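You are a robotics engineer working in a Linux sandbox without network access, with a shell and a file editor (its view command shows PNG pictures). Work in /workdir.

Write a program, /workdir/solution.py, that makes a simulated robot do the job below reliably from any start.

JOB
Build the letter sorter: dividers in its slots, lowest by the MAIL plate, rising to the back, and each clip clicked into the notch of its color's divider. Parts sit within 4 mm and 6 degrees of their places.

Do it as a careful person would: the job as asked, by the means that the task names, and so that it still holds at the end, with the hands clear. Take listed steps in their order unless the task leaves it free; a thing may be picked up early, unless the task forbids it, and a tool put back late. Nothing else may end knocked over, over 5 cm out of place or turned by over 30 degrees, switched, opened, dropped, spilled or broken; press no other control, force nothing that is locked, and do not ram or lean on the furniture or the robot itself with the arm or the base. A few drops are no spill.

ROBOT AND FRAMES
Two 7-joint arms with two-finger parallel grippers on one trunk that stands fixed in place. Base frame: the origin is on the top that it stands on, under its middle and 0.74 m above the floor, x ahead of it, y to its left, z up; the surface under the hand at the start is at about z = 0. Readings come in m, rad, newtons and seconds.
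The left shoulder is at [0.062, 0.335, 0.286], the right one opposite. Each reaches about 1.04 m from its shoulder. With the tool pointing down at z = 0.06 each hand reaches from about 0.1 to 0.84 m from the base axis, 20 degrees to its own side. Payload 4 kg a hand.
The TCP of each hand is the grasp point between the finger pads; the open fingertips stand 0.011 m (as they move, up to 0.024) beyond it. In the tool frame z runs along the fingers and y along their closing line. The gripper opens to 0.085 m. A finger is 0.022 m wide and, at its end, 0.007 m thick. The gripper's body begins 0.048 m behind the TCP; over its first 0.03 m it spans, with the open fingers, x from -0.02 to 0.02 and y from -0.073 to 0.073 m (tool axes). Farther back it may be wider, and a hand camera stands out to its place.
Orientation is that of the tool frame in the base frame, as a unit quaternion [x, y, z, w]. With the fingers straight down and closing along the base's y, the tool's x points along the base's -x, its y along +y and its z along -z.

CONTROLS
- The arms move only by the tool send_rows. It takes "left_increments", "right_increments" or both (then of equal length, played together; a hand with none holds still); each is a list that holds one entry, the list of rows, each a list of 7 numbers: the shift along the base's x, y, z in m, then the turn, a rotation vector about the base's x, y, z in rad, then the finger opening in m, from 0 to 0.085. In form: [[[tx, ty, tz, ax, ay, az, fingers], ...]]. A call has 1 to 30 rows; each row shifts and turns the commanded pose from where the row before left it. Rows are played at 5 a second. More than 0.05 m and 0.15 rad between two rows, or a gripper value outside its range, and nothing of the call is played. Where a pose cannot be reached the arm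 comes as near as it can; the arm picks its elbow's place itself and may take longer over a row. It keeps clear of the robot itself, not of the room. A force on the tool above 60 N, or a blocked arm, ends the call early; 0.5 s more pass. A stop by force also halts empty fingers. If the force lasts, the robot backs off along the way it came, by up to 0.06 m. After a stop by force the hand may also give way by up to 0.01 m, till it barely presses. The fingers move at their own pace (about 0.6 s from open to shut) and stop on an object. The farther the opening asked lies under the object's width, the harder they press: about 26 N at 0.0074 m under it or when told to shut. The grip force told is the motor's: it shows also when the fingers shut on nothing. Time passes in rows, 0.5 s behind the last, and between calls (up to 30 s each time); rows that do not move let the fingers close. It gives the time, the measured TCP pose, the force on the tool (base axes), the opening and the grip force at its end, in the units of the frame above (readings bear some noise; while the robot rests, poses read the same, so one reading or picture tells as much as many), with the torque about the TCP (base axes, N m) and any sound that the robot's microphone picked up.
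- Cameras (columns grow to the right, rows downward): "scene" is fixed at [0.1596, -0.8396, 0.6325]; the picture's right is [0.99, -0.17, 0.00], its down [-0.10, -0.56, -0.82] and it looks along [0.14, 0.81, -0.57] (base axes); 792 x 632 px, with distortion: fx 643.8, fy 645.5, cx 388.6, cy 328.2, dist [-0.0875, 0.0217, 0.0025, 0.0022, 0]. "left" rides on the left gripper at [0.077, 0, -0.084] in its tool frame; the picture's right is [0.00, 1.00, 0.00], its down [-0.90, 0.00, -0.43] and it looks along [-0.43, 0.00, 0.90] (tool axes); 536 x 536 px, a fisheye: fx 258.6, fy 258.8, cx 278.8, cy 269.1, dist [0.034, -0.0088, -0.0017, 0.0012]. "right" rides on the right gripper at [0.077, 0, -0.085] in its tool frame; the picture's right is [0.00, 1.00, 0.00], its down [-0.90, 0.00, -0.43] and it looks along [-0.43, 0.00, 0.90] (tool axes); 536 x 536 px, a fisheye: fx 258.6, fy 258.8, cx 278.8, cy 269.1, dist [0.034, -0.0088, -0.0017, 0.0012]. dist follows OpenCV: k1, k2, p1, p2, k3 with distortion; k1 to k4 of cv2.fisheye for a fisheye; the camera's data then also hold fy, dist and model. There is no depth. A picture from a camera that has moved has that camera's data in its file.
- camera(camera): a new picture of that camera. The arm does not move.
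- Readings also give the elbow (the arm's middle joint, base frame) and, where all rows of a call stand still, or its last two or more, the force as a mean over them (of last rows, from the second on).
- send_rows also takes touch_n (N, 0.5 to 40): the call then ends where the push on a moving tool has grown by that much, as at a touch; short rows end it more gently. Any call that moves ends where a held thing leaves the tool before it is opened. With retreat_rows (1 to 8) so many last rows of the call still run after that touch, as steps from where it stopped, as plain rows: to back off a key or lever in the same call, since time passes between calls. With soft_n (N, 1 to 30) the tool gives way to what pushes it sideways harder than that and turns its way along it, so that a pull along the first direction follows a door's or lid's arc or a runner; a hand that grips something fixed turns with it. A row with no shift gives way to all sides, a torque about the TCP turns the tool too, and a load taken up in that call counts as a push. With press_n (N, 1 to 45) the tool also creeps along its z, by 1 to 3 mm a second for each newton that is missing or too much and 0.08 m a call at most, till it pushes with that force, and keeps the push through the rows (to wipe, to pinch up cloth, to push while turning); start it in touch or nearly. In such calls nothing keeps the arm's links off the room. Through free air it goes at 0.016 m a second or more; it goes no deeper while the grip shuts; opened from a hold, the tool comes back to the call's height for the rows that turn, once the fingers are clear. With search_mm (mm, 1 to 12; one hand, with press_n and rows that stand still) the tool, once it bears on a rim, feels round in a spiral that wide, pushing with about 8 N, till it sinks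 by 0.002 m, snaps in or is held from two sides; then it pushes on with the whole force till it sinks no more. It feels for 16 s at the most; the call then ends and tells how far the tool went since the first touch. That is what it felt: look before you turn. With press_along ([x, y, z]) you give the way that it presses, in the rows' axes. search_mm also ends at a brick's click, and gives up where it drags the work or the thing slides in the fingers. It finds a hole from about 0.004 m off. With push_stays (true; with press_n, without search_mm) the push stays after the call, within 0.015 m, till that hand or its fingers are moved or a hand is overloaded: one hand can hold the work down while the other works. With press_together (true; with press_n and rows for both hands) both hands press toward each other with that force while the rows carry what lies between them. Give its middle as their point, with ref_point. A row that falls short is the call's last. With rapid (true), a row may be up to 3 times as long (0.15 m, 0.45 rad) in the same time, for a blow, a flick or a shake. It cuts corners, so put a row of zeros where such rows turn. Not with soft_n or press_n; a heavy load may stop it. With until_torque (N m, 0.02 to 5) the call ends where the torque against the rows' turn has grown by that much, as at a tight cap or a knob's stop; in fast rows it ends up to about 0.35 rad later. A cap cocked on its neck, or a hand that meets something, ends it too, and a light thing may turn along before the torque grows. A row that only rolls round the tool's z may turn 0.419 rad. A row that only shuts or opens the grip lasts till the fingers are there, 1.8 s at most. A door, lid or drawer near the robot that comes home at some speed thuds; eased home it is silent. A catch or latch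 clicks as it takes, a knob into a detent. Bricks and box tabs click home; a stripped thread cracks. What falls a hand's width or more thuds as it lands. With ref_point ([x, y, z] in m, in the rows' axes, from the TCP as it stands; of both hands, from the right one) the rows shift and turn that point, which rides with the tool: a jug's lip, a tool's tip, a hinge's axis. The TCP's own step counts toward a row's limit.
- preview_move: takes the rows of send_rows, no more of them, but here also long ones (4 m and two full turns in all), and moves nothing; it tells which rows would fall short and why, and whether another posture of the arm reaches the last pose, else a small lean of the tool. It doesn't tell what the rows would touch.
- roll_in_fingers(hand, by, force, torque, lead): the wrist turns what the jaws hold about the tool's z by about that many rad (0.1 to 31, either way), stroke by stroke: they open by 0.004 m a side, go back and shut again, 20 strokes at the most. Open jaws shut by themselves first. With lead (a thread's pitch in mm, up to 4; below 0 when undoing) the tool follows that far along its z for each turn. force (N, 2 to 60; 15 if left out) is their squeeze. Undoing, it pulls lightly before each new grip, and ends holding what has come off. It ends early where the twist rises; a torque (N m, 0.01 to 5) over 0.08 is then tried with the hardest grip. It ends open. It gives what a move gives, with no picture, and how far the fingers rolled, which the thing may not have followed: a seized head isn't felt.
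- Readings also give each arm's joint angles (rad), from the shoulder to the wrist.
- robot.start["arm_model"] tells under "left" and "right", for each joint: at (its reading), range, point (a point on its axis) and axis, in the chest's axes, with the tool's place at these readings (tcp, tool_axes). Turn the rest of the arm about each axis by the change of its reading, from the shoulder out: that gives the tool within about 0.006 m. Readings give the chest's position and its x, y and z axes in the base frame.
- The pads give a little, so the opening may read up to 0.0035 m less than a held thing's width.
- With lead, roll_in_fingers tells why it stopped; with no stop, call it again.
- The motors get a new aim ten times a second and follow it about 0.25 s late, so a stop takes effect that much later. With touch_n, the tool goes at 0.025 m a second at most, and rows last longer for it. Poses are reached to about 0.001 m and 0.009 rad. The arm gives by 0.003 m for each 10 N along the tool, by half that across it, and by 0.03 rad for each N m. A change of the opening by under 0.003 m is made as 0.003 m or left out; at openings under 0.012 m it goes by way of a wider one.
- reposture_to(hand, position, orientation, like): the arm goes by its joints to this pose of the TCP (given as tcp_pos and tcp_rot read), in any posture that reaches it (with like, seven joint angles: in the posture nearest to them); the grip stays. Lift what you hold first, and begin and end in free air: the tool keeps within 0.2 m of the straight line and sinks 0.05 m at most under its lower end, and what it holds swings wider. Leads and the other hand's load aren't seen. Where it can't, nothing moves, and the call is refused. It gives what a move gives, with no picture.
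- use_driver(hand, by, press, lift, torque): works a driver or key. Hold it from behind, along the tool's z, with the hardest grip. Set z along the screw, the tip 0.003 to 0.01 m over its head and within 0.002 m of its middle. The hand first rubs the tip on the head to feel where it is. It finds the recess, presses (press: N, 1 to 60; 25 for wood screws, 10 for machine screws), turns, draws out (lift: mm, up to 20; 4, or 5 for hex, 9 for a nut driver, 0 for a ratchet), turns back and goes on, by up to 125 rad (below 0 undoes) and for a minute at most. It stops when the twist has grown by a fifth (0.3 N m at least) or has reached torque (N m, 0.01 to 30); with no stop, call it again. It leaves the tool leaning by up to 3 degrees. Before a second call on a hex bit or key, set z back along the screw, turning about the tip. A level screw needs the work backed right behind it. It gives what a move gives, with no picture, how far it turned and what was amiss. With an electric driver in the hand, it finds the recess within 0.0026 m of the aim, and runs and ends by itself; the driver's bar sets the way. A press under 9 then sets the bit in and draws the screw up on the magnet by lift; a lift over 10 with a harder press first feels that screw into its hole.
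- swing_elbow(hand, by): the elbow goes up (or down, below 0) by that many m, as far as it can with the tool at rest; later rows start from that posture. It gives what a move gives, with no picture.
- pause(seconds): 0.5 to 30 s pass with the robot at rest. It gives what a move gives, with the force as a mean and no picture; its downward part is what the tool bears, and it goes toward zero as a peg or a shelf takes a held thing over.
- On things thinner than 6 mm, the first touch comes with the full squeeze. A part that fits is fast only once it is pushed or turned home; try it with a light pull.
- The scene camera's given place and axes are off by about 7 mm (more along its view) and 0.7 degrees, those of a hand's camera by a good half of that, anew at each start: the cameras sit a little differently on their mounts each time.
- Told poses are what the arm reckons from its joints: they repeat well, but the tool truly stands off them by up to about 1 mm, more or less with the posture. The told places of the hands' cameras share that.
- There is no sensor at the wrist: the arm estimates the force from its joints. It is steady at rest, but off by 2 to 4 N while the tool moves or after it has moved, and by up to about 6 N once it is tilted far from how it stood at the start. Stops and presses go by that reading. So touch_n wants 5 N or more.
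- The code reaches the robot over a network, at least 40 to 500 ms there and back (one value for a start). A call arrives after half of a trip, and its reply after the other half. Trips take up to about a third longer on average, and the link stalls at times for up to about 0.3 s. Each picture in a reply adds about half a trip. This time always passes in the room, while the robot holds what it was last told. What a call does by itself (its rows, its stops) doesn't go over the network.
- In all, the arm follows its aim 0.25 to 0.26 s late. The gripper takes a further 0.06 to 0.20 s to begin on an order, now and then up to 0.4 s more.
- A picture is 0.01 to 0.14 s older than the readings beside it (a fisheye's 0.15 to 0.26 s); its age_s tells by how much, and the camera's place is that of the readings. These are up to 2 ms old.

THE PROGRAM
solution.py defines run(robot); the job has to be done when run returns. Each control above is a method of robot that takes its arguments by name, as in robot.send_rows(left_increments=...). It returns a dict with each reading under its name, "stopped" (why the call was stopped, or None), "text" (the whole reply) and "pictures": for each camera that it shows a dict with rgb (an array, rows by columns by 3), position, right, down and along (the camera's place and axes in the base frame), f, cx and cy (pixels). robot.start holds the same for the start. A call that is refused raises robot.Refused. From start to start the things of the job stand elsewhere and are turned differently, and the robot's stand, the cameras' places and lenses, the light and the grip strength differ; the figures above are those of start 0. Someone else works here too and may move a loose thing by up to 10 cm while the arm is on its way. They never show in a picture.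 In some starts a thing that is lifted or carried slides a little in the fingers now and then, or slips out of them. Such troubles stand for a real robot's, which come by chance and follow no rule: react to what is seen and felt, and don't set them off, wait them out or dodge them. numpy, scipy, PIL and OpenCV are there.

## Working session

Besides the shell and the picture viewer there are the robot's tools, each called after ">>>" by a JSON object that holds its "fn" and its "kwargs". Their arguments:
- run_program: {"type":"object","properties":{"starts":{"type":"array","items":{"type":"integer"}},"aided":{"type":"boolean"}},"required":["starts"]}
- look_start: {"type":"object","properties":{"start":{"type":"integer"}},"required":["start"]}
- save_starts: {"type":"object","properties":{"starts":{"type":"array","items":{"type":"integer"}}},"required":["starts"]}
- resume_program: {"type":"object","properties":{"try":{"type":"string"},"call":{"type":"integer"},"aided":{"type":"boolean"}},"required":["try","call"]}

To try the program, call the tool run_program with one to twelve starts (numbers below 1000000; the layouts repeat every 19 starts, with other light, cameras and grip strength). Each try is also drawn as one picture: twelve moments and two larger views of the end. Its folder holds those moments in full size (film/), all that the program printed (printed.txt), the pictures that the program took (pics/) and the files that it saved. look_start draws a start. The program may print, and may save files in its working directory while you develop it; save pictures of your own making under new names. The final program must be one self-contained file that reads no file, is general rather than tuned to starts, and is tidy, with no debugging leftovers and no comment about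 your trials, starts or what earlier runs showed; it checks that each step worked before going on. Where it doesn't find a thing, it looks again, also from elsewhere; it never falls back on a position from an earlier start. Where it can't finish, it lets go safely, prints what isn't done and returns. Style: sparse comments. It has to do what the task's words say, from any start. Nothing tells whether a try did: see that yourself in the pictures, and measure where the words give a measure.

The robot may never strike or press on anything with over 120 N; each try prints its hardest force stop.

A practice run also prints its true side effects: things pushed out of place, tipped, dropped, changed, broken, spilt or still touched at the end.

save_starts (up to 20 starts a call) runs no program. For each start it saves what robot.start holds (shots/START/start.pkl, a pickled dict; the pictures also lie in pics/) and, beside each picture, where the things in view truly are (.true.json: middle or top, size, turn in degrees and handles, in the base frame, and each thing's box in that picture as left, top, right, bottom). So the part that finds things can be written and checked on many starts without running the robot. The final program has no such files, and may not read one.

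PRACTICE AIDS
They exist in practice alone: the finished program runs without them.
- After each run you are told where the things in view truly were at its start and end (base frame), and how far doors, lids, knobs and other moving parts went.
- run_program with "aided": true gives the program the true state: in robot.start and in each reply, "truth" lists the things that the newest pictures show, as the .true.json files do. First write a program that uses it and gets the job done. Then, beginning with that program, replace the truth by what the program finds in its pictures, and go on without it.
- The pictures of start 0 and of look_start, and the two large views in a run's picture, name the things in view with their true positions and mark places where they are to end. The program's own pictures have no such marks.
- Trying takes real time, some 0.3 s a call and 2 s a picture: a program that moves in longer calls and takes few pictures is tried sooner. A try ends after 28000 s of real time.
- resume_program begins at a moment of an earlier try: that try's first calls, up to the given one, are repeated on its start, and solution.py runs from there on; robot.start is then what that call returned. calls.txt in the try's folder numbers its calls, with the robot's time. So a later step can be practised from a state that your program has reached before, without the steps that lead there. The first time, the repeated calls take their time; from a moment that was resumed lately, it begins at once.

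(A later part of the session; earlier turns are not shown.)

>>> {"fn": "run_program", "kwargs": {"starts": [2,4,7,11], "aided": true}}

```text
start 2: the program crashed; ended at 405 s after 199 calls; force stops 0; side effects: none; picture: runs/026_start2/film.png
truly, at the start (base frame, m): red striped divider middle [0.181, -0.005, 0.038], turned -106.0 degrees; yellow striped divider middle [0.157, 0.392, 0.046], turned -86.0 degrees; green striped divider middle [0.217, 0.396, 0.054], turned -86.0 degrees; blue striped divider middle [0.239, -0.022, 0.062], turned -106.0 degrees; red label clip middle [0.277, -0.174, 0.007], turned 69.0 degrees; yellow label clip middle [0.163, -0.338, 0.007], turned 173.0 degrees; green label clip middle [0.281, -0.295, 0.007], turned 115.0 degrees; blue label clip middle [0.221, -0.141, 0.007], turned 10.0 degrees; button of the rear black pen middle [0.417, -0.234, 0.121], slid to -0.0 (shut 0.0, open 0.006); teal marker cap middle [0.397, -0.228, 0.117], turned -164.0 degrees; button of the blue pen middle [0.423, -0.274, 0.121], slid to -0.0 (shut 0.0, open 0.006); green highlighter cap middle [0.361, -0.245, 0.107], turned -163.0 degrees; button of the front black pen middle [0.352, -0.279, 0.127], slid to -0.0 (shut 0.0, open 0.006); button of the side black pen middle [0.397, -0.297, 0.12], slid to -0.0 (shut 0.0, open 0.006); folded receipt middle [0.548, 0.261, 0.022], turned 0.0 degrees; folded reminder middle [0.558, 0.26, 0.025], turned -1.0 degrees
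truly, at the end (base frame, m): red striped divider middle [0.181, -0.005, 0.038], turned -106.0 degrees; yellow striped divider middle [0.156, 0.392, 0.046], turned -87.0 degrees; green striped divider middle [0.429, 0.407, 0.005], turned -171.0 degrees; blue striped divider middle [0.239, -0.022, 0.062], turned -106.0 degrees; red label clip middle [0.277, -0.174, 0.007], turned 69.0 degrees; yellow label clip middle [0.163, -0.338, 0.007], turned 173.0 degrees; green label clip middle [0.281, -0.295, 0.007], turned 115.0 degrees; blue label clip middle [0.221, -0.141, 0.007], turned 10.0 degrees; note sheet middle [0.317, 0.449, 0.0], its own corners [[0.262, 0.521, 0.0], [0.23, 0.426, 0.0], [0.373, 0.378, 0.0], [0.404, 0.473, 0.0]], 100% lying open; folded receipt middle [0.548, 0.258, 0.022], turned 2.0 degrees; phone bill envelope middle [0.558, 0.288, 0.017], turned 0.0 degrees; stapled clinic bill middle [0.515, 0.243, 0.002], turned 76.0 degrees; water bill envelope middle [0.546, 0.252, 0.021], turned 2.0 degrees; rent notice envelope middle [0.556, 0.276, 0.015], turned 3.0 degrees; folded reminder middle [0.558, 0.258, 0.025], turned 1.0 degrees; car tax envelope middle [0.56, 0.303, 0.005], turned -5.0 degrees
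truly, parts that move: button of the rear black pen slides from 0 (shut) to 6 (open) mm: -0 at the start, -0 to -0 on the way, -0 at the end; button of the blue pen slides from 0 (shut) to 6 (open) mm: -0 at the start, -0 to -0 on the way, -0 at the end; button of the front black pen slides from 0 (shut) to 6 (open) mm: -0 at the start, -0 to -0 on the way, -0 at the end; button of the side black pen slides from 0 (shut) to 6 (open) mm: -0 at the start, -0 to -0 on the way, -0 at the end; near louvred closet door turns from 0 (shut) to 75 (open) degrees: -0 at the start, -0 to -0 on the way, -0 at the end; top pages of the notebook turns from 0 (shut) to 178 (open) degrees: -0 at the start, -0 to -0 on the way, -0 at the end
()
    ~~~~^^
  File "solution.py", line 1984, in look
    if share < SURE: find_fallen(views, d, [p for p in cell.parts() if p is not d], 0.3)
                     ~~~~~~~~~~~^^^^^^^^^^^^^^^^^^^^^^^^^^^^^^^^^^^^^^^^^^^^^^^^^^^^^^^^
  File "solution.py", line 732, in find_fallen
    for peak in color_peaks(views, images[part.color], 5):
                ~~~~~~~~~~~^^^^^^^^^^^^^^^^^^^^^^^^^^^^^^
  File "solution.py", line 722, in color_peaks
    score = ndimage.gaussian_filter([values.sum(0) / (shown.sum(0) + 2) for values, shown in layers], (0.6, 1.5, 1.5))
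    sigmas = _ni_support._normalize_sequence(sigma, num_axes)
    raise RuntimeError(err)
RuntimeError: sequence argument must have length equal to input rank

cpu 50 MB 413
Traceback (most recent call last):
  File "solution.py", line 1934, in run
    try: _run(robot)
         ~~~~^^^^^^^
  File "solution.py", line 2021, in experiment
    look()
    ~~~~^^
  File "solution.py", line 1984, in look
    if share < SURE: find_fallen(views, d, [p for p in cell.parts() if p is not d], 0.3)
                     ~~~~~~~~~~~^^^^^^^^^^^^^^^^^^^^^^^^^^^^^^^^^^^^^^^^^^^^^^^^^^^^^^^^
  File "solution.py", line 732, in find_fallen
    for peak in color_peaks(views, images[part.color], 5):
                ~~~~~~~~~~~^^^^^^^^^^^^^^^^^^^^^^^^^^^^^^
  File "solution.py", line 722, in color_peaks
    score = ndimage.gaussian_filter([values.sum(0) / (shown.sum(0) + 2) for values, shown in layers], (0.6, 1.5, 1.5))
RuntimeError: sequence argument must have length equal to input rank

start 4: the program crashed; ended at 436 s after 233 calls; force stops 0; side effects: none; picture: runs/026_start4/film.png
truly, at the start (base frame, m): red striped divider middle [0.248, -0.053, 0.038], turned -55.0 degrees; yellow striped divider middle [0.211, 0.434, 0.046], turned -94.0 degrees; green striped divider middle [0.271, 0.43, 0.054], turned -94.0 degrees; blue striped divider middle [0.297, -0.018, 0.062], turned -55.0 degrees; red label clip middle [0.312, -0.175, 0.007], turned 168.0 degrees; yellow label clip middle [0.221, -0.286, 0.007], turned -97.0 degrees; green label clip middle [0.333, -0.232, 0.007], turned 91.0 degrees; blue label clip middle [0.247, -0.217, 0.007], turned 160.0 degrees; teal marker cap middle [0.447, -0.228, 0.117], turned -164.0 degrees; button of the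 rear black pen middle [0.467, -0.234, 0.121], slid to -0.0 (shut 0.0, open 0.006); green highlighter cap middle [0.411, -0.245, 0.107], turned -163.0 degrees; button of the blue pen middle [0.473, -0.274, 0.121], slid to -0.0 (shut 0.0, open 0.006); button of the front black pen middle [0.402, -0.279, 0.127], slid to -0.0 (shut 0.0, open 0.006); button of the side black pen middle [0.447, -0.297, 0.12], slid to -0.0 (shut 0.0, open 0.006); black pen middle [0.419, -0.254, 0.063], turned 170.0 degrees; black pen middle [0.447, -0.264, 0.06], turned 144.0 degrees
truly, at the end (base frame, m): red striped divider middle [0.248, -0.053, 0.038], turned -55.0 degrees; yellow striped divider middle [0.211, 0.433, 0.046], turned -93.0 degrees; green striped divider middle [0.454, 0.463, 0.002], turned 174.0 degrees; blue striped divider middle [0.297, -0.018, 0.062], turned -55.0 degrees; red label clip middle [0.312, -0.175, 0.007], turned 168.0 degrees; yellow label clip middle [0.221, -0.286, 0.007], turned -97.0 degrees; green label clip middle [0.333, -0.232, 0.007], turned 91.0 degrees; blue label clip middle [0.247, -0.217, 0.007], turned 160.0 degrees; note sheet middle [0.374, 0.452, 0.0], its own corners [[0.319, 0.523, 0.0], [0.288, 0.429, 0.0], [0.43, 0.381, 0.0], [0.461, 0.476, 0.0]], 100% lying open; phone bill envelope middle [0.61, 0.296, 0.017], turned -3.0 degrees; car tax envelope middle [0.611, 0.303, 0.005], turned -5.0 degrees; rent notice envelope middle [0.607, 0.284, 0.015], turned 0.0 degrees; folded receipt middle [0.598, 0.261, 0.022], turned 0.0 degrees; folded reminder middle [0.608, 0.26, 0.025], turned -1.0 degrees; water bill envelope middle [0.596, 0.255, 0.021], turned 1.0 degrees; stapled bank statement middle [0.602, 0.277, 0.0], turned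 84.0 degrees
truly, parts that move: button of the rear black pen slides from 0 (shut) to 6 (open) mm: -0 at the start, -0 to -0 on the way, -0 at the end; button of the blue pen slides from 0 (shut) to 6 (open) mm: -0 at the start, -0 to -0 on the way, -0 at the end; button of the front black pen slides from 0 (shut) to 6 (open) mm: -0 at the start, -0 to -0 on the way, -0 at the end; button of the side black pen slides from 0 (shut) to 6 (open) mm: -0 at the start, -0 to -0 on the way, -0 at the end; near louvred closet door turns from 0 (shut) to 75 (open) degrees: -0 at the start, -0 to -0 on the way, -0 at the end; top pages of the notebook turns from 0 (shut) to 178 (open) degrees: -0 at the start, -0 to -0 on the way, -0 at the end; button of the loose black pen slides from 0 (shut) to 6 (open) mm: -0 at the start, -0 to -0 on the way, -0 at the end
()
    ~~~~^^
  File "solution.py", line 1984, in look
    if share < SURE: find_fallen(views, d, [p for p in cell.parts() if p is not d], 0.3)
                     ~~~~~~~~~~~^^^^^^^^^^^^^^^^^^^^^^^^^^^^^^^^^^^^^^^^^^^^^^^^^^^^^^^^
  File "solution.py", line 732, in find_fallen
    for peak in color_peaks(views, images[part.color], 5):
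                ~~~~~~~~~~~^^^^^^^^^^^^^^^^^^^^^^^^^^^^^^
  File "solution.py", line 722, in color_peaks
    score = ndimage.gaussian_filter([values.sum(0) / (shown.sum(0) + 2) for values, shown in layers], (0.6, 1.5, 1.5))
    sigmas = _ni_support._normalize_sequence(sigma, num_axes)
    raise RuntimeError(err)
RuntimeError: sequence argument must have length equal to input rank

cpu 50 MB 416
Traceback (most recent call last):
  File "solution.py", line 1934, in run
    try: _run(robot)
         ~~~~^^^^^^^
  File "solution.py", line 2021, in experiment
    look()
    ~~~~^^
  File "solution.py", line 1984, in look
    if share < SURE: find_fallen(views, d, [p for p in cell.parts() if p is not d], 0.3)
                     ~~~~~~~~~~~^^^^^^^^^^^^^^^^^^^^^^^^^^^^^^^^^^^^^^^^^^^^^^^^^^^^^^^^
  File "solution.py", line 732, in find_fallen
    for peak in color_peaks(views, images[part.color], 5):
                ~~~~~~~~~~~^^^^^^^^^^^^^^^^^^^^^^^^^^^^^^
  File "solution.py", line 722, in color_peaks
    score = ndimage.gaussian_filter([values.sum(0) / (shown.sum(0) + 2) for values, shown in layers], (0.6, 1.5, 1.5))
RuntimeError: sequence argument must have length equal to input rank

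start 7: the program crashed; ended at 406 s after 219 calls; force stops 0; side effects: none; picture: runs/026_start7/film.png
truly, at the start (base frame, m): red striped divider middle [0.163, -0.037, 0.038], turned -90.0 degrees; yellow striped divider middle [0.163, 0.393, 0.046], turned -92.0 degrees; green striped divider middle [0.222, 0.391, 0.054], turned -92.0 degrees; blue striped divider middle [0.223, -0.037, 0.062], turned -90.0 degrees; red label clip middle [0.28, -0.073, 0.007], turned 16.0 degrees; yellow label clip middle [0.176, -0.203, 0.007], turned 178.0 degrees; green label clip middle [0.28, -0.141, 0.007], turned 89.0 degrees; blue label clip middle [0.206, -0.156, 0.007], turned -176.0 degrees; teal marker cap middle [0.397, -0.228, 0.117], turned -164.0 degrees; button of the rear black pen middle [0.417, -0.234, 0.121], slid to -0.0 (shut 0.0, open 0.006); green highlighter cap middle [0.361, -0.245, 0.107], turned -163.0 degrees; button of the front black pen middle [0.352, -0.279, 0.127], slid to -0.0 (shut 0.0, open 0.006); button of the blue pen middle [0.423, -0.274, 0.121], slid to -0.0 (shut 0.0, open 0.006); bank notice envelope middle [0.491, -0.008, 0.02], turned 179.0 degrees; black pen middle [0.369, -0.254, 0.063], turned 170.0 degrees; button of the side black pen middle [0.397, -0.297, 0.12], slid to -0.0 (shut 0.0, open 0.006)
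truly, at the end (base frame, m): red striped divider middle [0.163, -0.037, 0.038], turned -90.0 degrees; yellow striped divider middle [0.162, 0.393, 0.046], turned -92.0 degrees; green striped divider middle [0.435, 0.407, 0.005], turned -171.0 degrees; blue striped divider middle [0.223, -0.037, 0.062], turned -90.0 degrees; red label clip middle [0.28, -0.073, 0.007], turned 16.0 degrees; yellow label clip middle [0.176, -0.203, 0.007], turned 178.0 degrees; green label clip middle [0.28, -0.141, 0.007], turned 89.0 degrees; blue label clip middle [0.206, -0.156, 0.007], turned -176.0 degrees; water bill envelope middle [0.557, 0.3, 0.02], turned 16.0 degrees; phone bill envelope middle [0.56, 0.294, 0.017], turned -3.0 degrees; folded receipt middle [0.591, 0.328, 0.02], turned 36.0 degrees; folded reminder middle [0.598, 0.334, 0.022], turned 34.0 degrees; gas bill envelope middle [0.57, 0.286, 0.02], turned 17.0 degrees; rent notice envelope middle [0.558, 0.282, 0.016], turned 0.0 degrees; car tax envelope middle [0.561, 0.303, 0.005], turned -5.0 degrees; appeal envelope middle [0.61, 0.343, 0.02], turned 36.0 degrees
truly, parts that move: button of the rear black pen slides from 0 (shut) to 6 (open) mm: -0 at the start, -0 to -0 on the way, -0 at the end; button of the front black pen slides from 0 (shut) to 6 (open) mm: -0 at the start, -0 to -0 on the way, -0 at the end; button of the blue pen slides from 0 (shut) to 6 (open) mm: -0 at the start, -0 to -0 on the way, -0 at the end; button of the side black pen slides from 0 (shut) to 6 (open) mm: -0 at the start, -0 to -0 on the way, -0 at the end; near louvred closet door turns from 0 (shut) to 75 (open) degrees: -0 at the start, -0 to -0 on the way, -0 at the end; top pages of the notebook turns from 0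 (shut) to 178 (open) degrees: -0 at the start, -0 to -0 on the way, -0 at the end; button of the loose black pen slides from 0 (shut) to 6 (open) mm: -0 at the start, -0 to -0 on the way, -0 at the end
()
    ~~~~^^
  File "solution.py", line 1984, in look
    if share < SURE: find_fallen(views, d, [p for p in cell.parts() if p is not d], 0.3)
                     ~~~~~~~~~~~^^^^^^^^^^^^^^^^^^^^^^^^^^^^^^^^^^^^^^^^^^^^^^^^^^^^^^^^
  File "solution.py", line 732, in find_fallen
    for peak in color_peaks(views, images[part.color], 5):
                ~~~~~~~~~~~^^^^^^^^^^^^^^^^^^^^^^^^^^^^^^
  File "solution.py", line 722, in color_peaks
    score = ndimage.gaussian_filter([values.sum(0) / (shown.sum(0) + 2) for values, shown in layers], (0.6, 1.5, 1.5))
    sigmas = _ni_support._normalize_sequence(sigma, num_axes)
    raise RuntimeError(err)
RuntimeError: sequence argument must have length equal to input rank

cpu 51 MB 414
Traceback (most recent call last):
  File "solution.py", line 1934, in run
    try: _run(robot)
         ~~~~^^^^^^^
  File "solution.py", line 2021, in experiment
    look()
    ~~~~^^
  File "solution.py", line 1984, in look
    if share < SURE: find_fallen(views, d, [p for p in cell.parts() if p is not d], 0.3)
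                     ~~~~~~~~~~~^^^^^^^^^^^^^^^^^^^^^^^^^^^^^^^^^^^^^^^^^^^^^^^^^^^^^^^^
  File "solution.py", line 732, in find_fallen
    for peak in color_peaks(views, images[part.color], 5):
                ~~~~~~~~~~~^^^^^^^^^^^^^^^^^^^^^^^^^^^^^^
  File "solution.py", line 722, in color_peaks
    score = ndimage.gaussian_filter([values.sum(0) / (shown.sum(0) + 2) for values, shown in layers], (0.6, 1.5, 1.5))
RuntimeError: sequence argument must have length equal to input rank

start 11: the program crashed; ended at 361 s after 169 calls; force stops 0; side effects: none; picture: runs/026_start11/film.png
truly, at the start (base frame, m): red striped divider middle [0.162, -0.039, 0.038], turned -87.0 degrees; yellow striped divider middle [0.156, 0.444, 0.046], turned -88.0 degrees; green striped divider middle [0.216, 0.447, 0.054], turned -88.0 degrees; blue striped divider middle [0.222, -0.036, 0.062], turned -87.0 degrees; red label clip middle [0.287, -0.024, 0.007], turned -26.0 degrees; yellow label clip middle [0.175, -0.325, 0.007], turned 59.0 degrees; green label clip middle [0.226, -0.16, 0.007], turned -129.0 degrees; blue label clip middle [0.277, -0.15, 0.013], turned -108.0 degrees; teal marker cap middle [0.397, -0.228, 0.117], turned -164.0 degrees; button of the rear black pen middle [0.417, -0.234, 0.121], slid to -0.0 (shut 0.0, open 0.006); green highlighter cap middle [0.361, -0.245, 0.107], turned -163.0 degrees; bank notice envelope middle [0.491, -0.008, 0.02], turned 179.0 degrees; stapled course notes middle [0.473, 0.02, 0.005], turned -88.0 degrees; button of the front black pen middle [0.352, -0.279, 0.127], slid to -0.0 (shut 0.0, open 0.006); button of the blue pen middle [0.423, -0.274, 0.121], slid to -0.0 (shut 0.0, open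 0.006); stapled loan statement middle [0.485, 0.034, 0.005], turned -92.0 degrees
truly, at the end (base frame, m): red striped divider middle [0.162, -0.039, 0.038], turned -87.0 degrees; yellow striped divider middle [0.156, 0.444, 0.046], turned -88.0 degrees; green striped divider middle [0.437, 0.414, 0.003], turned -177.0 degrees; blue striped divider middle [0.222, -0.036, 0.062], turned -87.0 degrees; red label clip middle [0.287, -0.024, 0.007], turned -26.0 degrees; yellow label clip middle [0.175, -0.325, 0.007], turned 59.0 degrees; green label clip middle [0.226, -0.16, 0.007], turned -129.0 degrees; blue label clip middle [0.277, -0.15, 0.013], turned -108.0 degrees; note sheet middle [0.319, 0.444, 0.0], its own corners [[0.259, 0.512, 0.0], [0.233, 0.415, 0.0], [0.379, 0.377, 0.0], [0.404, 0.474, 0.0]], 100% lying open; folded receipt middle [0.55, 0.268, 0.022], turned 4.0 degrees; phone bill envelope middle [0.559, 0.302, 0.017], turned 1.0 degrees; water bill envelope middle [0.548, 0.262, 0.021], turned 5.0 degrees; rent notice envelope middle [0.556, 0.29, 0.015], turned 5.0 degrees; stapled clinic bill middle [0.515, 0.243, 0.002], turned 76.0 degrees; folded reminder middle [0.56, 0.269, 0.025], turned 3.0 degrees; car tax envelope middle [0.562, 0.303, 0.005], turned -5.0 degrees
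truly, parts that move: button of the rear black pen slides from 0 (shut) to 6 (open) mm: -0 at the start, -0 to -0 on the way, -0 at the end; button of the front black pen slides from 0 (shut) to 6 (open) mm: -0 at the start, -0 to -0 on the way, -0 at the end; button of the blue pen slides from 0 (shut) to 6 (open) mm: -0 at the start, -0 to -0 on the way, -0 at the end; button of the side black pen slides from 0 (shut) to 6 (open) mm: -0 at the start, -0 to -0 on the way, -0 at the end; near louvred closet door turns from 0 (shut) to 75 (open) degrees: -0 at the start, -0 to -0 on the way, -0 at the end; closet side desk drawer slides from 0 (shut) to 300 (open) mm: 0 at the start, 0 to 0 on the way, 0 at the end; top pages of the notebook turns from 0 (shut) to 178 (open) degrees: -0 at the start, -0 to -0 on the way, -0 at the end; button of the loose black pen slides from 0 (shut) to 6 (open) mm: -0 at the start, -0 to -0 on the way, -0 at the end
()
    ~~~~^^
  File "solution.py", line 1984, in look
    if share < SURE: find_fallen(views, d, [p for p in cell.parts() if p is not d], 0.3)
                     ~~~~~~~~~~~^^^^^^^^^^^^^^^^^^^^^^^^^^^^^^^^^^^^^^^^^^^^^^^^^^^^^^^^
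  File "solution.py", line 732, in find_fallen
    for peak in color_peaks(views, images[part.color], 5):
                ~~~~~~~~~~~^^^^^^^^^^^^^^^^^^^^^^^^^^^^^^
  File "solution.py", line 722, in color_peaks
    score = ndimage.gaussian_filter([values.sum(0) / (shown.sum(0) + 2) for values, shown in layers], (0.6, 1.5, 1.5))
    sigmas = _ni_support._normalize_sequence(sigma, num_axes)
    raise RuntimeError(err)
RuntimeError: sequence argument must have length equal to input rank

cpu 48 MB 418
Traceback (most recent call last):
  File "solution.py", line 1934, in run
    try: _run(robot)
         ~~~~^^^^^^^
  File "solution.py", line 2021, in experiment
    look()
    ~~~~^^
  File "solution.py", line 1984, in look
    if share < SURE: find_fallen(views, d, [p for p in cell.parts() if p is not d], 0.3)
                     ~~~~~~~~~~~^^^^^^^^^^^^^^^^^^^^^^^^^^^^^^^^^^^^^^^^^^^^^^^^^^^^^^^^
  File "solution.py", line 732, in find_fallen
    for peak in color_peaks(views, images[part.color], 5):
                ~~~~~~~~~~~^^^^^^^^^^^^^^^^^^^^^^^^^^^^^^
  File "solution.py", line 722, in color_peaks
    score = ndimage.gaussian_filter([values.sum(0) / (shown.sum(0) + 2) for values, shown in layers], (0.6, 1.5, 1.5))
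RuntimeError: sequence argument must have length equal to input rank
```

```bash
cd /workdir; cat src/1_core.py src/2_view.py src/3_parts.py
```

```text
"""Builds the letter sorter: dividers into the base by height, then each clip onto its divider."""
import functools
import itertools
from collections import namedtuple

import cv2
import numpy as np
from scipy import ndimage
from scipy.sparse.csgraph import dijkstra
from scipy.spatial.transform import Rotation

X, Y, Z = np.eye(3)
CORNERS = np.array(list(itertools.product((-0.5, 0.5), repeat=3)))
DOWN = np.diag([-1.0, 1.0, -1.0, 1.0])
COLORS = ("red", "yellow", "green", "blue")
# Hue range in degrees, and the saturation from which a pixel counts fully.
PAINTS = {"red": (-36, 6, 0.7), "yellow": (-96, -75, 0.7), "green": (-165, -98, 0.4), "blue": (75, 150, 0.35),
          "wood": (-76, -58, 0.35), "brown": (-49, -12, 0.2), "brass": (-95, -62, 0.4)}

BASE_SIZE = np.array([0.190, 0.122, 0.024])
SLOT_PLACES = (-0.042, -0.014, 0.014, 0.042)
SLOT_SIZE = (0.1215, 0.0055)
DIVIDER_HEIGHTS = (0.065, 0.081, 0.097, 0.113)
DIVIDER_LENGTH, DIVIDER_THICKNESS = 0.170, 0.004
FOOT_HEIGHT = 0.007
TONGUE_LENGTH, TONGUE_HEIGHT = 0.120, 0.015
NOTCH_LENGTH, NOTCH_DEPTH = 0.041, 0.006
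STRIPE_SIZE, STRIPE_PLACE, STRIPE_DROP = (0.047, 0.011), 0.0505, 0.0095
CLIP_SIZE = np.array([0.040, 0.014, 0.025])
CHANNEL_WIDTH, CHANNEL_DEPTH = 0.005, 0.012

OPEN = 0.085
FINGER_WIDTH = 0.022
SPARE, LET_GO, SQUEEZE = 0.014, 0.006, 0.012
STANDOFF = 0.045
CARRY_HEIGHT, SAFE_HEIGHT = 0.04, 0.155
# Shares of a part's outline that a picture has to bear out.
TRACE, FOUND, LIKELY, SURE = 0.2, 0.35, 0.5, 0.68
EDGE_NOISE = 1.5
FOCUS = 0.145


class Trouble(Exception):
    """A step did not work out; the caller may look again and retry."""


# ---------------------------------------------------------------- geometry

def frame(rotation=np.eye(3), position=(0, 0, 0)):
    pose = np.eye(4)
    pose[:3, :3], pose[:3, 3] = rotation, position
    return pose


def shift(*vector):
    return frame(position=np.ravel(vector))


def turn(axis, degrees):
    return frame(Rotation.from_rotvec(np.radians(degrees) * np.asarray(axis, float)).as_matrix())


def twist(six):
    return frame(Rotation.from_rotvec(six[3:]).as_matrix(), six[:3])


def carry(pose, points):
    return np.asarray(points) @ pose[:3, :3].T + pose[:3, 3]


def placed(pose, balls):
    return np.c_[carry(pose, balls[:, :3]), balls[:, 3]]


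def squared(pose):
    return frame(Rotation.from_matrix(pose[:3, :3]).as_matrix(), pose[:3, 3])


def unit(vectors):
    return vectors / (np.linalg.norm(vectors, axis=-1, keepdims=True) + 1e-12)


def heading(pose):
    return np.degrees(np.arctan2(pose[1, 0], pose[0, 0]))


def level(pose, height):
    return shift(*pose[:2, 3], height) @ turn(Z, heading(pose))


def rotation_between(a, b):
    return Rotation.from_matrix(b[:3, :3] @ a[:3, :3].T).as_rotvec()


def distance(a, b):
    return np.linalg.norm(a[:3, 3] - b[:3, 3])


inverse = np.linalg.inv


def box_gaps(boxes, points):
    """Signed distance from each point to the nearest box; a box is (pose, size)."""
    gaps = np.full(points.shape[:-1], np.inf)
    for pose, size in boxes:
        over = np.abs((points - pose[:3, 3]) @ pose[:3, :3]) - np.asarray(size) / 2
        gaps = np.minimum(gaps, np.linalg.norm(np.maximum(over, 0), axis=-1) + np.minimum(over.max(-1), 0))
    return gaps


def ball_gaps(centers, radii, others):
    """Smallest gap between each set of balls (sets x balls x 3) and fixed balls (rows of x, y, z, r)."""
    squares = (centers ** 2).sum(-1)[..., None] - 2 * centers @ others[:, :3].T + (others[:, :3] ** 2).sum(-1)
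    return (np.sqrt(np.maximum(squares, 0)) - others[:, 3] - radii[:, None]).min((-1, -2))


# ---------------------------------------------------------------- the robot's shape

def fingertip(opening):
    """How far the fingertips stand beyond the TCP."""
    return np.sqrt(0.0575 ** 2 - (opening / 2 - 0.0055) ** 2) - 0.033


def gripper_balls(opening):
    """Balls (x, y, z, r in the tool frame) that cover the gripper."""
    tip, half = fingertip(opening), opening / 2
    swing = 0.68 - 0.8 * opening / OPEN
    inner, outer = np.array([half + 0.0077, tip - 0.0445]), np.array([half + 0.0257, tip - 0.051])
    crank = np.array([0.0306 + 0.0317 * np.cos(swing), 0.0317 * np.sin(swing) - 0.0835])
    finger = [(x, half + 0.0035, tip - 0.0035 - 0.0065 * k, 0.0036) for x in (-0.008, 0, 0.008) for k in range(6)]
    finger += [(0, half + 0.007, tip - back, 0.007) for back in (0.014, 0.024, 0.034)]
    for a, b, width, count in ((inner, outer, 0.008, 3), (outer, crank, 0.007, 5), (inner, (0.013, -0.078), 0.012, 5)):
        finger += [(x, *point, 0.0075) for point in np.linspace(a, b, count) for x in (-width, width)]
    finger += [(0, 0.018, -0.078, 0.021), (-0.044, 0.009, -0.106, 0.021), (-0.044, 0.009, -0.124, 0.021),
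               (0.057, 0.03, -0.152, 0.02)]
    middle = [(0, 0, -0.108, 0.04), (0.057, 0, -0.152, 0.02), (0.084, 0, -0.098, 0.02)]
    middle += [(0, 0, -back, 0.043) for back in (0.14, 0.18, 0.22)]
    return np.vstack([finger, np.array(finger) * (1, -1, 1, 1), middle])


HULL = np.array([(0, side * y, z, radius) for side in (-1, 1)
                 for y, z, radius in ((0.02, 0.005, 0.022), (0.04, -0.035, 0.03), (0.04, -0.07, 0.032))]
                + [(0, 0, -0.108, 0.045), (0, 0, -0.14, 0.045), (-0.044, 0, -0.115, 0.035), (0.084, 0, -0.098, 0.022),
                   (0.057, 0.02, -0.152, 0.03), (0.057, -0.02, -0.152, 0.03)])
TRUNK = np.array([(0, 0, z, 0.035) for z in np.arange(0.1, 1.2, 0.04)]
                 + [(x, 0, 0.05, 0.055) for x in (-0.04, 0, 0.03)])
SIDE_ROOM = 0.62
PARKING = {"right": (0.4, -0.6, 0.44), "left": (0.42, 0.45, 0.38)}


class Arm:
    """Kinematics of one arm."""

    LINKS = ((0, 1, 4, 0.052), (1, 3, 10, 0.058), (3, 5, 8, 0.05), (5, 6, 5, 0.044))

    def __init__(self, model, chest):
        self.at = np.array(model["at"])
        self.low, self.high = np.array(model["range"]).T
        self.points = np.array(model["point"]) + chest
        self.axes = unit(np.array(model["axis"]))
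        self.tool = frame(Rotation.from_matrix(np.array(model["tool_axes"]).T).as_matrix(),
                          np.array(model["tcp"]) + chest)
        self.pedestal = np.array([(*self.points[0, :2], z, 0.05) for z in np.arange(0.02, 0.3, 0.03)])
        self.radii = np.concatenate([[radius] * count for _, _, count, radius in self.LINKS])

    def forward(self, q):
        """Joint points, joint axes and tool poses for rows of joint angles."""
        q = np.atleast_2d(q)
        moved = np.tile(np.eye(4), (len(q), 1, 1))
        points, axes = [], []
        for point, axis, angle in zip(self.points, self.axes, (q - self.at).T):
            points.append(moved[:, :3, :3] @ point + moved[:, :3, 3])
            axes.append(moved[:, :3, :3] @ axis)
            moved[:, :3, :3] = moved[:, :3, :3] @ Rotation.from_rotvec(angle[:, None] * axis).as_matrix()
            moved[:, :3, 3] = points[-1] - moved[:, :3, :3] @ point
        return np.stack(points, 1), np.stack(axes, 1), moved @ self.tool

    def solve(self, poses, q, steps=22):
        """Joint angles near q that reach the poses, and which of them do."""
        q = np.array(q, float)
        for _ in range(steps):
            points, axes, tools = self.forward(q)
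            turns = Rotation.from_matrix(poses[:, :3, :3] @ tools[:, :3, :3].transpose(0, 2, 1)).as_rotvec()
            error = np.hstack([poses[:, :3, 3] - tools[:, :3, 3], 0.3 * turns])
            jacobian = np.concatenate([np.cross(axes, tools[:, None, :3, 3] - points), 0.3 * axes], 2)
            normal = jacobian.transpose(0, 2, 1) @ jacobian + 1e-4 * np.eye(6)
            step = (jacobian @ np.linalg.solve(normal, error[..., None]))[..., 0]
            q += step / np.maximum(1, 2 * np.abs(step).max(1, keepdims=True))
            q[:, ::2] = (q[:, ::2] + np.pi) % (2 * np.pi) - np.pi
            q[:, 1::2] = np.clip(q[:, 1::2], self.low[1::2], self.high[1::2])
        return q, np.linalg.norm(error, axis=1) < 5e-4

    def seeds(self, poses):
        """Elbow-up guesses with the elbow swung by several amounts: poses x swings x 7."""
        wrist = poses[:, :3, 3] - 0.31 * poses[:, :3, 2] - self.points[1]
        bearing = np.arctan2(wrist[:, 1], wrist[:, 0]) * np.sign(self.axes[0, 2])
        return np.array([[(angle + 0.6 * swing, 0.5, swing, 1.6, -0.5 * swing, 1.1, 0)
                          for swing in (-1.2, -0.6, 0, 0.6, 1.2)] for angle in bearing])

    def link_centers(self, points):
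        return np.concatenate([np.linspace(points[:, a], points[:, b], count, axis=1)
                               for a, b, count, _ in self.LINKS], 1)

    def strain(self, q):
        """A cost for postures near a joint's end, near a singularity or with the elbow far out."""
        slack = np.minimum(q - self.low, self.high - q)
        cost = (np.clip(1 - slack / 0.3, 0, None) ** 2).sum(1) + 0.15 * np.abs(q[:, 2])
        cost += np.clip(1 - np.abs(q[:, 5]) / 0.4, 0, None) + np.clip(1 - q[:, 3] / 0.6, 0, None)
        return np.where((slack.min(1) > 0.05) & (q[:, 3] > 0.25), cost, np.inf)


# ---------------------------------------------------------------- pictures

def camera_pose(picture):
    axes = np.column_stack([picture["right"], picture["down"], picture["along"]])
    return frame(Rotation.from_matrix(axes).as_matrix(), picture["position"])


def behind_balls(eye, points, balls):
    rays = points - eye
    centers = balls[:, :3] - eye
    along = unit(rays) @ centers.T
    aside = (centers ** 2).sum(1) - along ** 2
    nearer = along < np.linalg.norm(rays, axis=1, keepdims=True)
    return ((aside < (balls[:, 3] + 0.001) ** 2) & (along > 0.02) & nearer).any(1)


def first_hits(eye, points, boxes):
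    """The box that each ray from the eye through a point meets first, or -1."""
    poses, halves = np.array([pose for pose, _ in boxes]), np.array([size for _, size in boxes])[:, None] / 2
    start = (eye - poses[:, None, :3, 3]) @ poses[:, :3, :3]
    rays = (points - eye) @ poses[:, :3, :3] + 1e-12
    near, far = (-halves - start) / rays, (halves - start) / rays
    enter, leave = np.minimum(near, far).max(2), np.maximum(near, far).min(2)
    enter[(enter > leave) | (enter < 0)] = np.inf
    return np.where(np.isfinite(enter.min(0)), enter.argmin(0), -1)


def likeness(rgb, paint):
    """How much each pixel looks like the paint; for a slot, how dark it is."""
    if paint == "slot":
        return -np.log(rgb.mean(-1) + 0.03)
    lowest, highest, saturation = PAINTS[paint]
    red, green, blue = np.moveaxis(np.log(rgb + 0.03), -1, 0)
    hue = np.degrees(np.arctan2(blue - green, red - green))
    within = np.clip(np.minimum(hue - lowest, highest - hue) / 4 + 0.5, 0, 1)
    return within * np.clip(2 * np.hypot(red - green, blue - green) / saturation - 1, 0, 1)


class View:
    """A picture of a hand's fisheye camera, balanced so that the desk is white."""

    def __init__(self, picture, hand):
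        self.hand = hand
        self.told = camera_pose(picture)
        self.offset = np.eye(4)
        self.focal = np.array([picture["f"], picture["fy"]])
        self.center = np.array([picture["cx"], picture["cy"]])
        self.distortion = np.r_[picture["dist"][::-1], 1.0]
        self.rgb = picture["rgb"].astype(np.float32)
        white = self.white()
        self.glare = (np.median(self.rgb, axis=2) > min(1.15 * white.mean(), 250)).astype(np.float32)
        self.rgb /= white
        self.opening = hand.width
        self.robot = np.vstack([TRUNK, hand.arm_balls()[:-9], hand.other.arm_balls(),
                                placed(hand.other.pose, gripper_balls(hand.other.width))])
        self.cover, self.maps = None, {}

    def white(self):
        pixels = self.rgb[::4, ::4].reshape(-1, 3)
        pale = pixels[pixels.min(1) > 0.72 * pixels.max(1)]
        bright = pale[pale.sum(1) > 0.7 * np.percentile(pale.sum(1), 90)]
        return np.median(bright, 0)

    @property
    def pose(self):
        return self.told @ self.offset @ self.hand.correction

    @property
    def tool(self):
        return self.told @ self.offset @ inverse(self.hand.mount)

    @property
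    def eye(self):
        return self.pose[:3, 3]

    def nudge(self, motion):
        self.offset = self.offset @ motion

    def project(self, points):
        pose = self.pose
        local = (points - pose[:3, 3]) @ pose[:3, :3]
        radius = np.hypot(local[..., 0], local[..., 1]) + 1e-12
        angle = np.arctan2(radius, local[..., 2])
        scale = angle * np.polyval(self.distortion, angle ** 2) / radius
        return local[..., :2] * scale[..., None] * self.focal + self.center

    def sample(self, pixels, image=None):
        pixels = pixels.astype(np.float32)
        return cv2.remap(self.rgb if image is None else image, pixels[..., 0], pixels[..., 1], cv2.INTER_LINEAR)

    def likeness(self, paint):
        if paint not in self.maps:
            self.maps[paint] = likeness(self.rgb, paint).astype(np.float32)
        return self.maps[paint]

    def in_picture(self, pixels):
        inside = (pixels > 4).all(-1) & (pixels < np.array(self.rgb.shape[1::-1]) - 5).all(-1)
        return inside & (np.linalg.norm((pixels - self.center) / self.focal, axis=-1) < 1.08)

    def sees(self, points):
        own = carry(inverse(self.tool), np.vstack([self.eye, points]))
        hidden = behind_balls(own[0], own[1:], gripper_balls(self.opening)) | behind_balls(self.eye, points, self.robot)
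        return self.in_picture(self.project(points)) & ~hidden

    def open_pixels(self):
        """1 where the picture shows the room rather than the robot."""
        if self.cover is None:
            rows, columns = np.indices(self.rgb.shape[:2])
            self.cover = self.in_picture(np.dstack([columns, rows])).astype(np.float32)
            balls = np.vstack([placed(self.tool, gripper_balls(self.opening)), self.robot])
            ranges = np.linalg.norm(balls[:, :3] - self.eye, axis=1)
            ahead = (balls[:, :3] - self.eye) @ self.pose[:3, 2] > 0.25 * ranges
            circle = np.exp(1j * np.linspace(0, 2 * np.pi, 12, endpoint=False))
            for ball in balls[ahead & (ranges > 1.8 * balls[:, 3])]:
                a = unit(np.cross(ball[:3] - self.eye, self.pose[:3, 0]))
                b = unit(np.cross(ball[:3] - self.eye, a))
                rim = ball[:3] + (ball[3] + 0.003) * (np.outer(circle.real, a) + np.outer(circle.imag, b))
                cv2.fillConvexPoly(self.cover, self.project(rim).astype(np.int32), 0)
        return self.cover


# ---------------------------------------------------------------- the parts

class Part:
    """A rigid thing made of painted blocks (center, size, paint).

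    MARK is a point in its color; PERCH is how much too high it stands where it has missed its seat."""

    def __init__(self, name, pose, blocks, spacing):
        self.name, self.pose, self.blocks = name, pose, blocks
        self.carried = []
        rows = []
        for index, (center, size, _) in enumerate(blocks):
            for axis, a, b in itertools.product(range(3), (-0.5, 0.5), (-0.5, 0.5)):
                count = int(size[axis] / spacing)
                for share in (np.arange(count) + 0.5) / max(count, 1) - 0.5:
                    rows.append((*(center + np.roll((share, a, b), axis) * size), axis, index))
        rows = np.array(rows)
        self.edges = rows[self.is_sharp(rows[:, :3])]
        corners = np.array([center + sign * np.array(size) / 2 for center, size, _ in blocks for sign in (-1, 1)])
        self.middle, self.size = (corners.max(0) + corners.min(0)) / 2, np.ptp(corners, axis=0)

    def is_sharp(self, points):
        return np.ones(len(points), bool)

    def shown_edges(self):
        return self.edges

    def family(self):
        return [self] + [member for part in self.carried for member in part.family()]

    def put(self, pose):
        """Move to a pose, along with all that it carries."""
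        moved = pose @ inverse(self.pose)
        for member in self.family():
            member.pose = squared(moved @ member.pose)

    def nudge(self, motion):
        self.put(self.pose @ motion)

    def seats(self, carrier):
        """The two poses, half a turn apart, in which it sits on its carrier."""
        return np.array([carrier.pose @ self.place() @ turn(Z, spin) for spin in (0, 180)])

    def seat(self, carrier):
        return max(self.seats(carrier), key=lambda pose: pose[:3, 0] @ self.pose[:3, 0])

    def is_home(self, carrier):
        """Whether it is in its seat, but for a last push."""
        off = inverse(self.seat(carrier)) @ self.pose
        return np.abs(off[:3, 3] / (0.003, 0.002, 0.006)).max() < 1 and off[:3, :3].diagonal().min() > 0.995

    @property
    def up(self):
        """Which of its axes points upward the most."""
        axis = np.abs(self.pose[2, :3]).argmax()
        return np.eye(3)[axis] * np.sign(self.pose[2, axis])

    def play(self):
        """How far it may be off its pose, as it rests on a level surface or else leans on something."""
        if self.pose[2, :3] @ self.up < 0.995:
            return leeway(3, 3)
        return leeway(10 - 9 * np.abs(self.up), 0.3 + 10 * np.abs(self.up))

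    def box(self):
        return self.pose @ shift(self.middle), self.size

    def corners(self):
        return carry(self.pose, self.middle + self.size * CORNERS)

    def balls(self, hold):
        """Balls in the tool frame that stand for the part while it is held."""
        radius = self.size.min() / 2
        spans = [np.linspace(radius - side / 2, side / 2 - radius, int(side / 0.02) + 2) for side in self.size]
        centers = np.unique(list(itertools.product(*spans)), axis=0) + self.middle
        return np.c_[carry(hold, centers), np.full(len(centers), radius)]


class Base(Part):
    """The origin is under its middle, x runs along the slots, and the MAIL plate faces -y."""

    def __init__(self, pose):
        top = BASE_SIZE[2]
        slots = [((0, y, top), (*SLOT_SIZE, 2e-5), "slot") for y in SLOT_PLACES]
        super().__init__("base", pose, [((0, 0, top / 2), BASE_SIZE, "brown"), *slots], 0.0027)

    def shown_edges(self):
        return self.edges[~np.isin(self.edges[:, 4], [1 + DIVIDER_HEIGHTS.index(d.height) for d in self.carried])]


class Divider(Part):
    """The origin is in the middle of its top line, x runs along it and z points up."""

    MARK = np.array([STRIPE_PLACE, 0, -STRIPE_DROP])
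    PERCH = TONGUE_HEIGHT

    def __init__(self, color, height, pose):
        self.color, self.height = color, height
        ear, board = (DIVIDER_LENGTH - NOTCH_LENGTH) / 2, height - TONGUE_HEIGHT - NOTCH_DEPTH
        blocks = [((0, 0, -NOTCH_DEPTH - board / 2), (DIVIDER_LENGTH, DIVIDER_THICKNESS, board), "wood"),
                  ((0, 0, TONGUE_HEIGHT / 2 - height), (TONGUE_LENGTH, DIVIDER_THICKNESS, TONGUE_HEIGHT), "wood")]
        for side in (-1, 1):
            blocks.append(((side * (NOTCH_LENGTH + ear) / 2, 0, -NOTCH_DEPTH / 2),
                           (ear, DIVIDER_THICKNESS, NOTCH_DEPTH), "wood"))
            blocks.append(((side * STRIPE_PLACE, 0, -STRIPE_DROP),
                           (STRIPE_SIZE[0], DIVIDER_THICKNESS + 2e-5, STRIPE_SIZE[1]), color))
        super().__init__(f"{color} divider", pose, blocks, 0.003)

    def is_sharp(self, points):
        return (DIVIDER_LENGTH / 2 - np.abs(points[:, 0]) > 0.008) | (points[:, 2] < -0.008)

    def play(self):
        return leeway((2, 8, 0.5), (0.2, 0.2, 4)) if self.pose[2, 2] > 0.999 else leeway(8, 4)

    def place(self):
        """Where it belongs, in the base's frame."""
        return shift(0, SLOT_PLACES[DIVIDER_HEIGHTS.index(self.height)], BASE_SIZE[2] - TONGUE_HEIGHT + self.height)


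class Clip(Part):
    """The origin is in its middle, x runs along the channel and z points to the closed side."""

    MARK = np.zeros(3)
    PERCH = NOTCH_DEPTH

    def __init__(self, color, pose):
        self.color = color
        length, width, height = CLIP_SIZE
        wall = (width - CHANNEL_WIDTH) / 2
        blocks = [((0, 0, CHANNEL_DEPTH / 2), (length, width, height - CHANNEL_DEPTH), color)]
        blocks += [((0, side * (width - wall) / 2, (CHANNEL_DEPTH - height) / 2), (length, wall, CHANNEL_DEPTH), color)
                   for side in (-1, 1)]
        super().__init__(f"{color} clip", pose, blocks, 0.0015)

    def place(self):
        """Where it belongs, in its divider's frame."""
        return shift(0, 0, CLIP_SIZE[2] / 2 - NOTCH_DEPTH - CHANNEL_DEPTH)


# ---------------------------------------------------------------- fitting parts to pictures

class Outline:
    """The points of a part's painted edges that a view should show."""

    def __init__(self, view, part, scene, paints):
        self.view, self.part = view, part
        scene = [part] + [other for other in scene if other is not part]
        boxes = [(item.pose @ shift(center), size) for item in scene for center, size, _ in item.blocks]
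        painted = np.array([paint for item in scene for *_, paint in item.blocks] + ["room"])
        edges = part.shown_edges()
        edges = edges[np.isin(painted[edges[:, 4].astype(int)], paints or painted)]
        self.local, self.axis, self.block = edges[:, :3], edges[:, 3].astype(int), edges[:, 4].astype(int)
        points, _, normals = self.geometry()
        normals *= np.linalg.norm(points - view.eye, axis=1, keepdims=True) / view.focal.mean()
        within, inner, outer, beyond = (first_hits(view.eye, points + pixels * normals, boxes)
                                        for pixels in (-1.5, -0.1, 0.1, 2.5))
        keep = (inner == self.block) & (painted[outer] != painted[self.block])
        keep &= (painted[within] == painted[inner]) & (painted[beyond] == painted[outer])
        keep &= (painted[self.block] != "wood") | ~np.isin(outer, np.flatnonzero(painted[:len(part.blocks)] != "wood"))
        keep[keep] = view.sees(points[keep])
        self.local, self.axis, self.block = self.local[keep], self.axis[keep], self.block[keep]
        self.paints = painted[self.block]

    def geometry(self):
        """The points, their edges' directions, and the outward directions across the line of sight."""
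        pose = self.part.pose
        points, along = carry(pose, self.local), pose[:3, :3].T[self.axis]
        centers = carry(pose, [center for center, *_ in self.part.blocks])[self.block]
        normals = unit(np.cross(points - self.view.eye, along))
        return points, along, normals * np.sign((normals * (points - centers)).sum(1, keepdims=True))

    def measure(self, reach):
        """Search across each edge for the paint's border, up to `reach` pixels away."""
        self.points, along, self.normals = self.geometry()
        rays = self.points - self.view.eye
        self.pixel = np.linalg.norm(rays, axis=1) / self.view.focal.mean()
        steps = np.arange(-reach - 2, reach + 2.1, 0.5)
        line = self.points[:, None] + (self.pixel[:, None] * steps)[..., None] * self.normals[:, None]
        beside = (self.pixel[:, None] * np.cross(self.normals, unit(rays)))[:, None]
        rgb = np.mean([self.view.sample(self.view.project(line + k * beside)) for k in (-0.8, 0, 0.8)], 0)
        like = np.zeros(rgb.shape[:2])
        for paint in set(self.paints):
            like[self.paints == paint] = likeness(rgb[self.paints == paint], paint)
        border = np.clip(like[:, :-8] - like[:, 8:], 0, 1)
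        slope = np.linalg.norm(rgb[:, 2:] - rgb[:, :-2], axis=2)
        best = (border * slope[:, 3:-3] * np.exp(-0.5 * (steps[4:-4] / reach) ** 2)).argmax(1)
        rows = np.arange(len(best))
        before, peak, after = (slope[rows, best + k] for k in (2, 3, 4))
        self.miss = steps[best + 4] + np.clip(0.25 * (after - before) / np.maximum(2 * peak - before - after, 1e-6),
                                              -0.5, 0.5)
        self.found = border[rows, best] > 0.25
        washed_out = self.view.sample(self.view.project(line[:, int(2 * reach), None]), self.view.glare)[:, 0] > 0.5
        self.length = np.linalg.norm(np.cross(along, unit(rays)), axis=1) * (self.found | ~washed_out)
        self.strength = self.found * self.length * border[rows, best] * np.where(self.paints == "brown", 0.3, 1)

    def jacobian(self, owner):
        if isinstance(owner, Part) and self.part in owner.family():
            pose, sign = owner.pose, 1
        elif owner is self.view:
            pose, sign = self.view.pose, -1
        elif owner is self.view.hand:
            pose, sign = self.view.tool @ shift(0, 0, FOCUS), -1
        else:
            return np.zeros((len(self.points), 6))
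        normals = self.normals @ pose[:3, :3]
        return sign * np.hstack([normals, np.cross(carry(inverse(pose), self.points), normals)]) / self.pixel[:, None]


def leeway(millimeters, degrees):
    return np.r_[np.ones(3) * millimeters / 1000, np.ones(3) * np.radians(degrees)] + 1e-6


def fit(views, parts, scene, free, reach=10, paints=None):
    """Move the owners in `free` (parts, views or hands, each within its leeway) till the parts match the views.

    Returns for each part the share of its outline that was found in place."""
    weights = 1 / np.concatenate(list(free.values())) ** 2
    moved = np.zeros(len(weights))
    for stage, reach in enumerate((reach, reach, reach / 2, reach / 2, 3, 2, 2)):
        if stage in (0, 2, 5):
            outlines = [Outline(view, part, scene, paints) for view in views for part in parts
                        if view.in_picture(view.project(part.corners())).any()]
            outlines = [outline for outline in outlines if len(outline.local)]
        if not outlines:
            break
        for outline in outlines:
            outline.measure(np.ceil(reach))
        miss = np.concatenate([outline.miss for outline in outlines])
        strength = np.concatenate([outline.strength for outline in outlines])
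        jacobian = np.block([[outline.jacobian(owner) for owner in free] for outline in outlines])
        step = np.zeros(len(weights))
        for scale in (reach, reach / 2, reach / 4, reach / 4):
            weighted = jacobian.T * strength / (1 + ((miss - jacobian @ step) / scale) ** 2) ** 2 / EDGE_NOISE ** 2
            step = np.linalg.solve(weighted @ jacobian + np.diag(weights), weighted @ miss - weights * moved)
        moved += step
        for owner, six in zip(free, step.reshape(-1, 6)):
            owner.nudge(twist(six))
    shares = []
    for part in parts:
        own = [outline for outline in outlines if outline.part is part]
        in_place = sum(outline.length @ (outline.found & (np.abs(outline.miss) < 1.5)) for outline in own)
        shares.append(in_place / (sum(outline.length.sum() for outline in own) + 8))
    return shares
```

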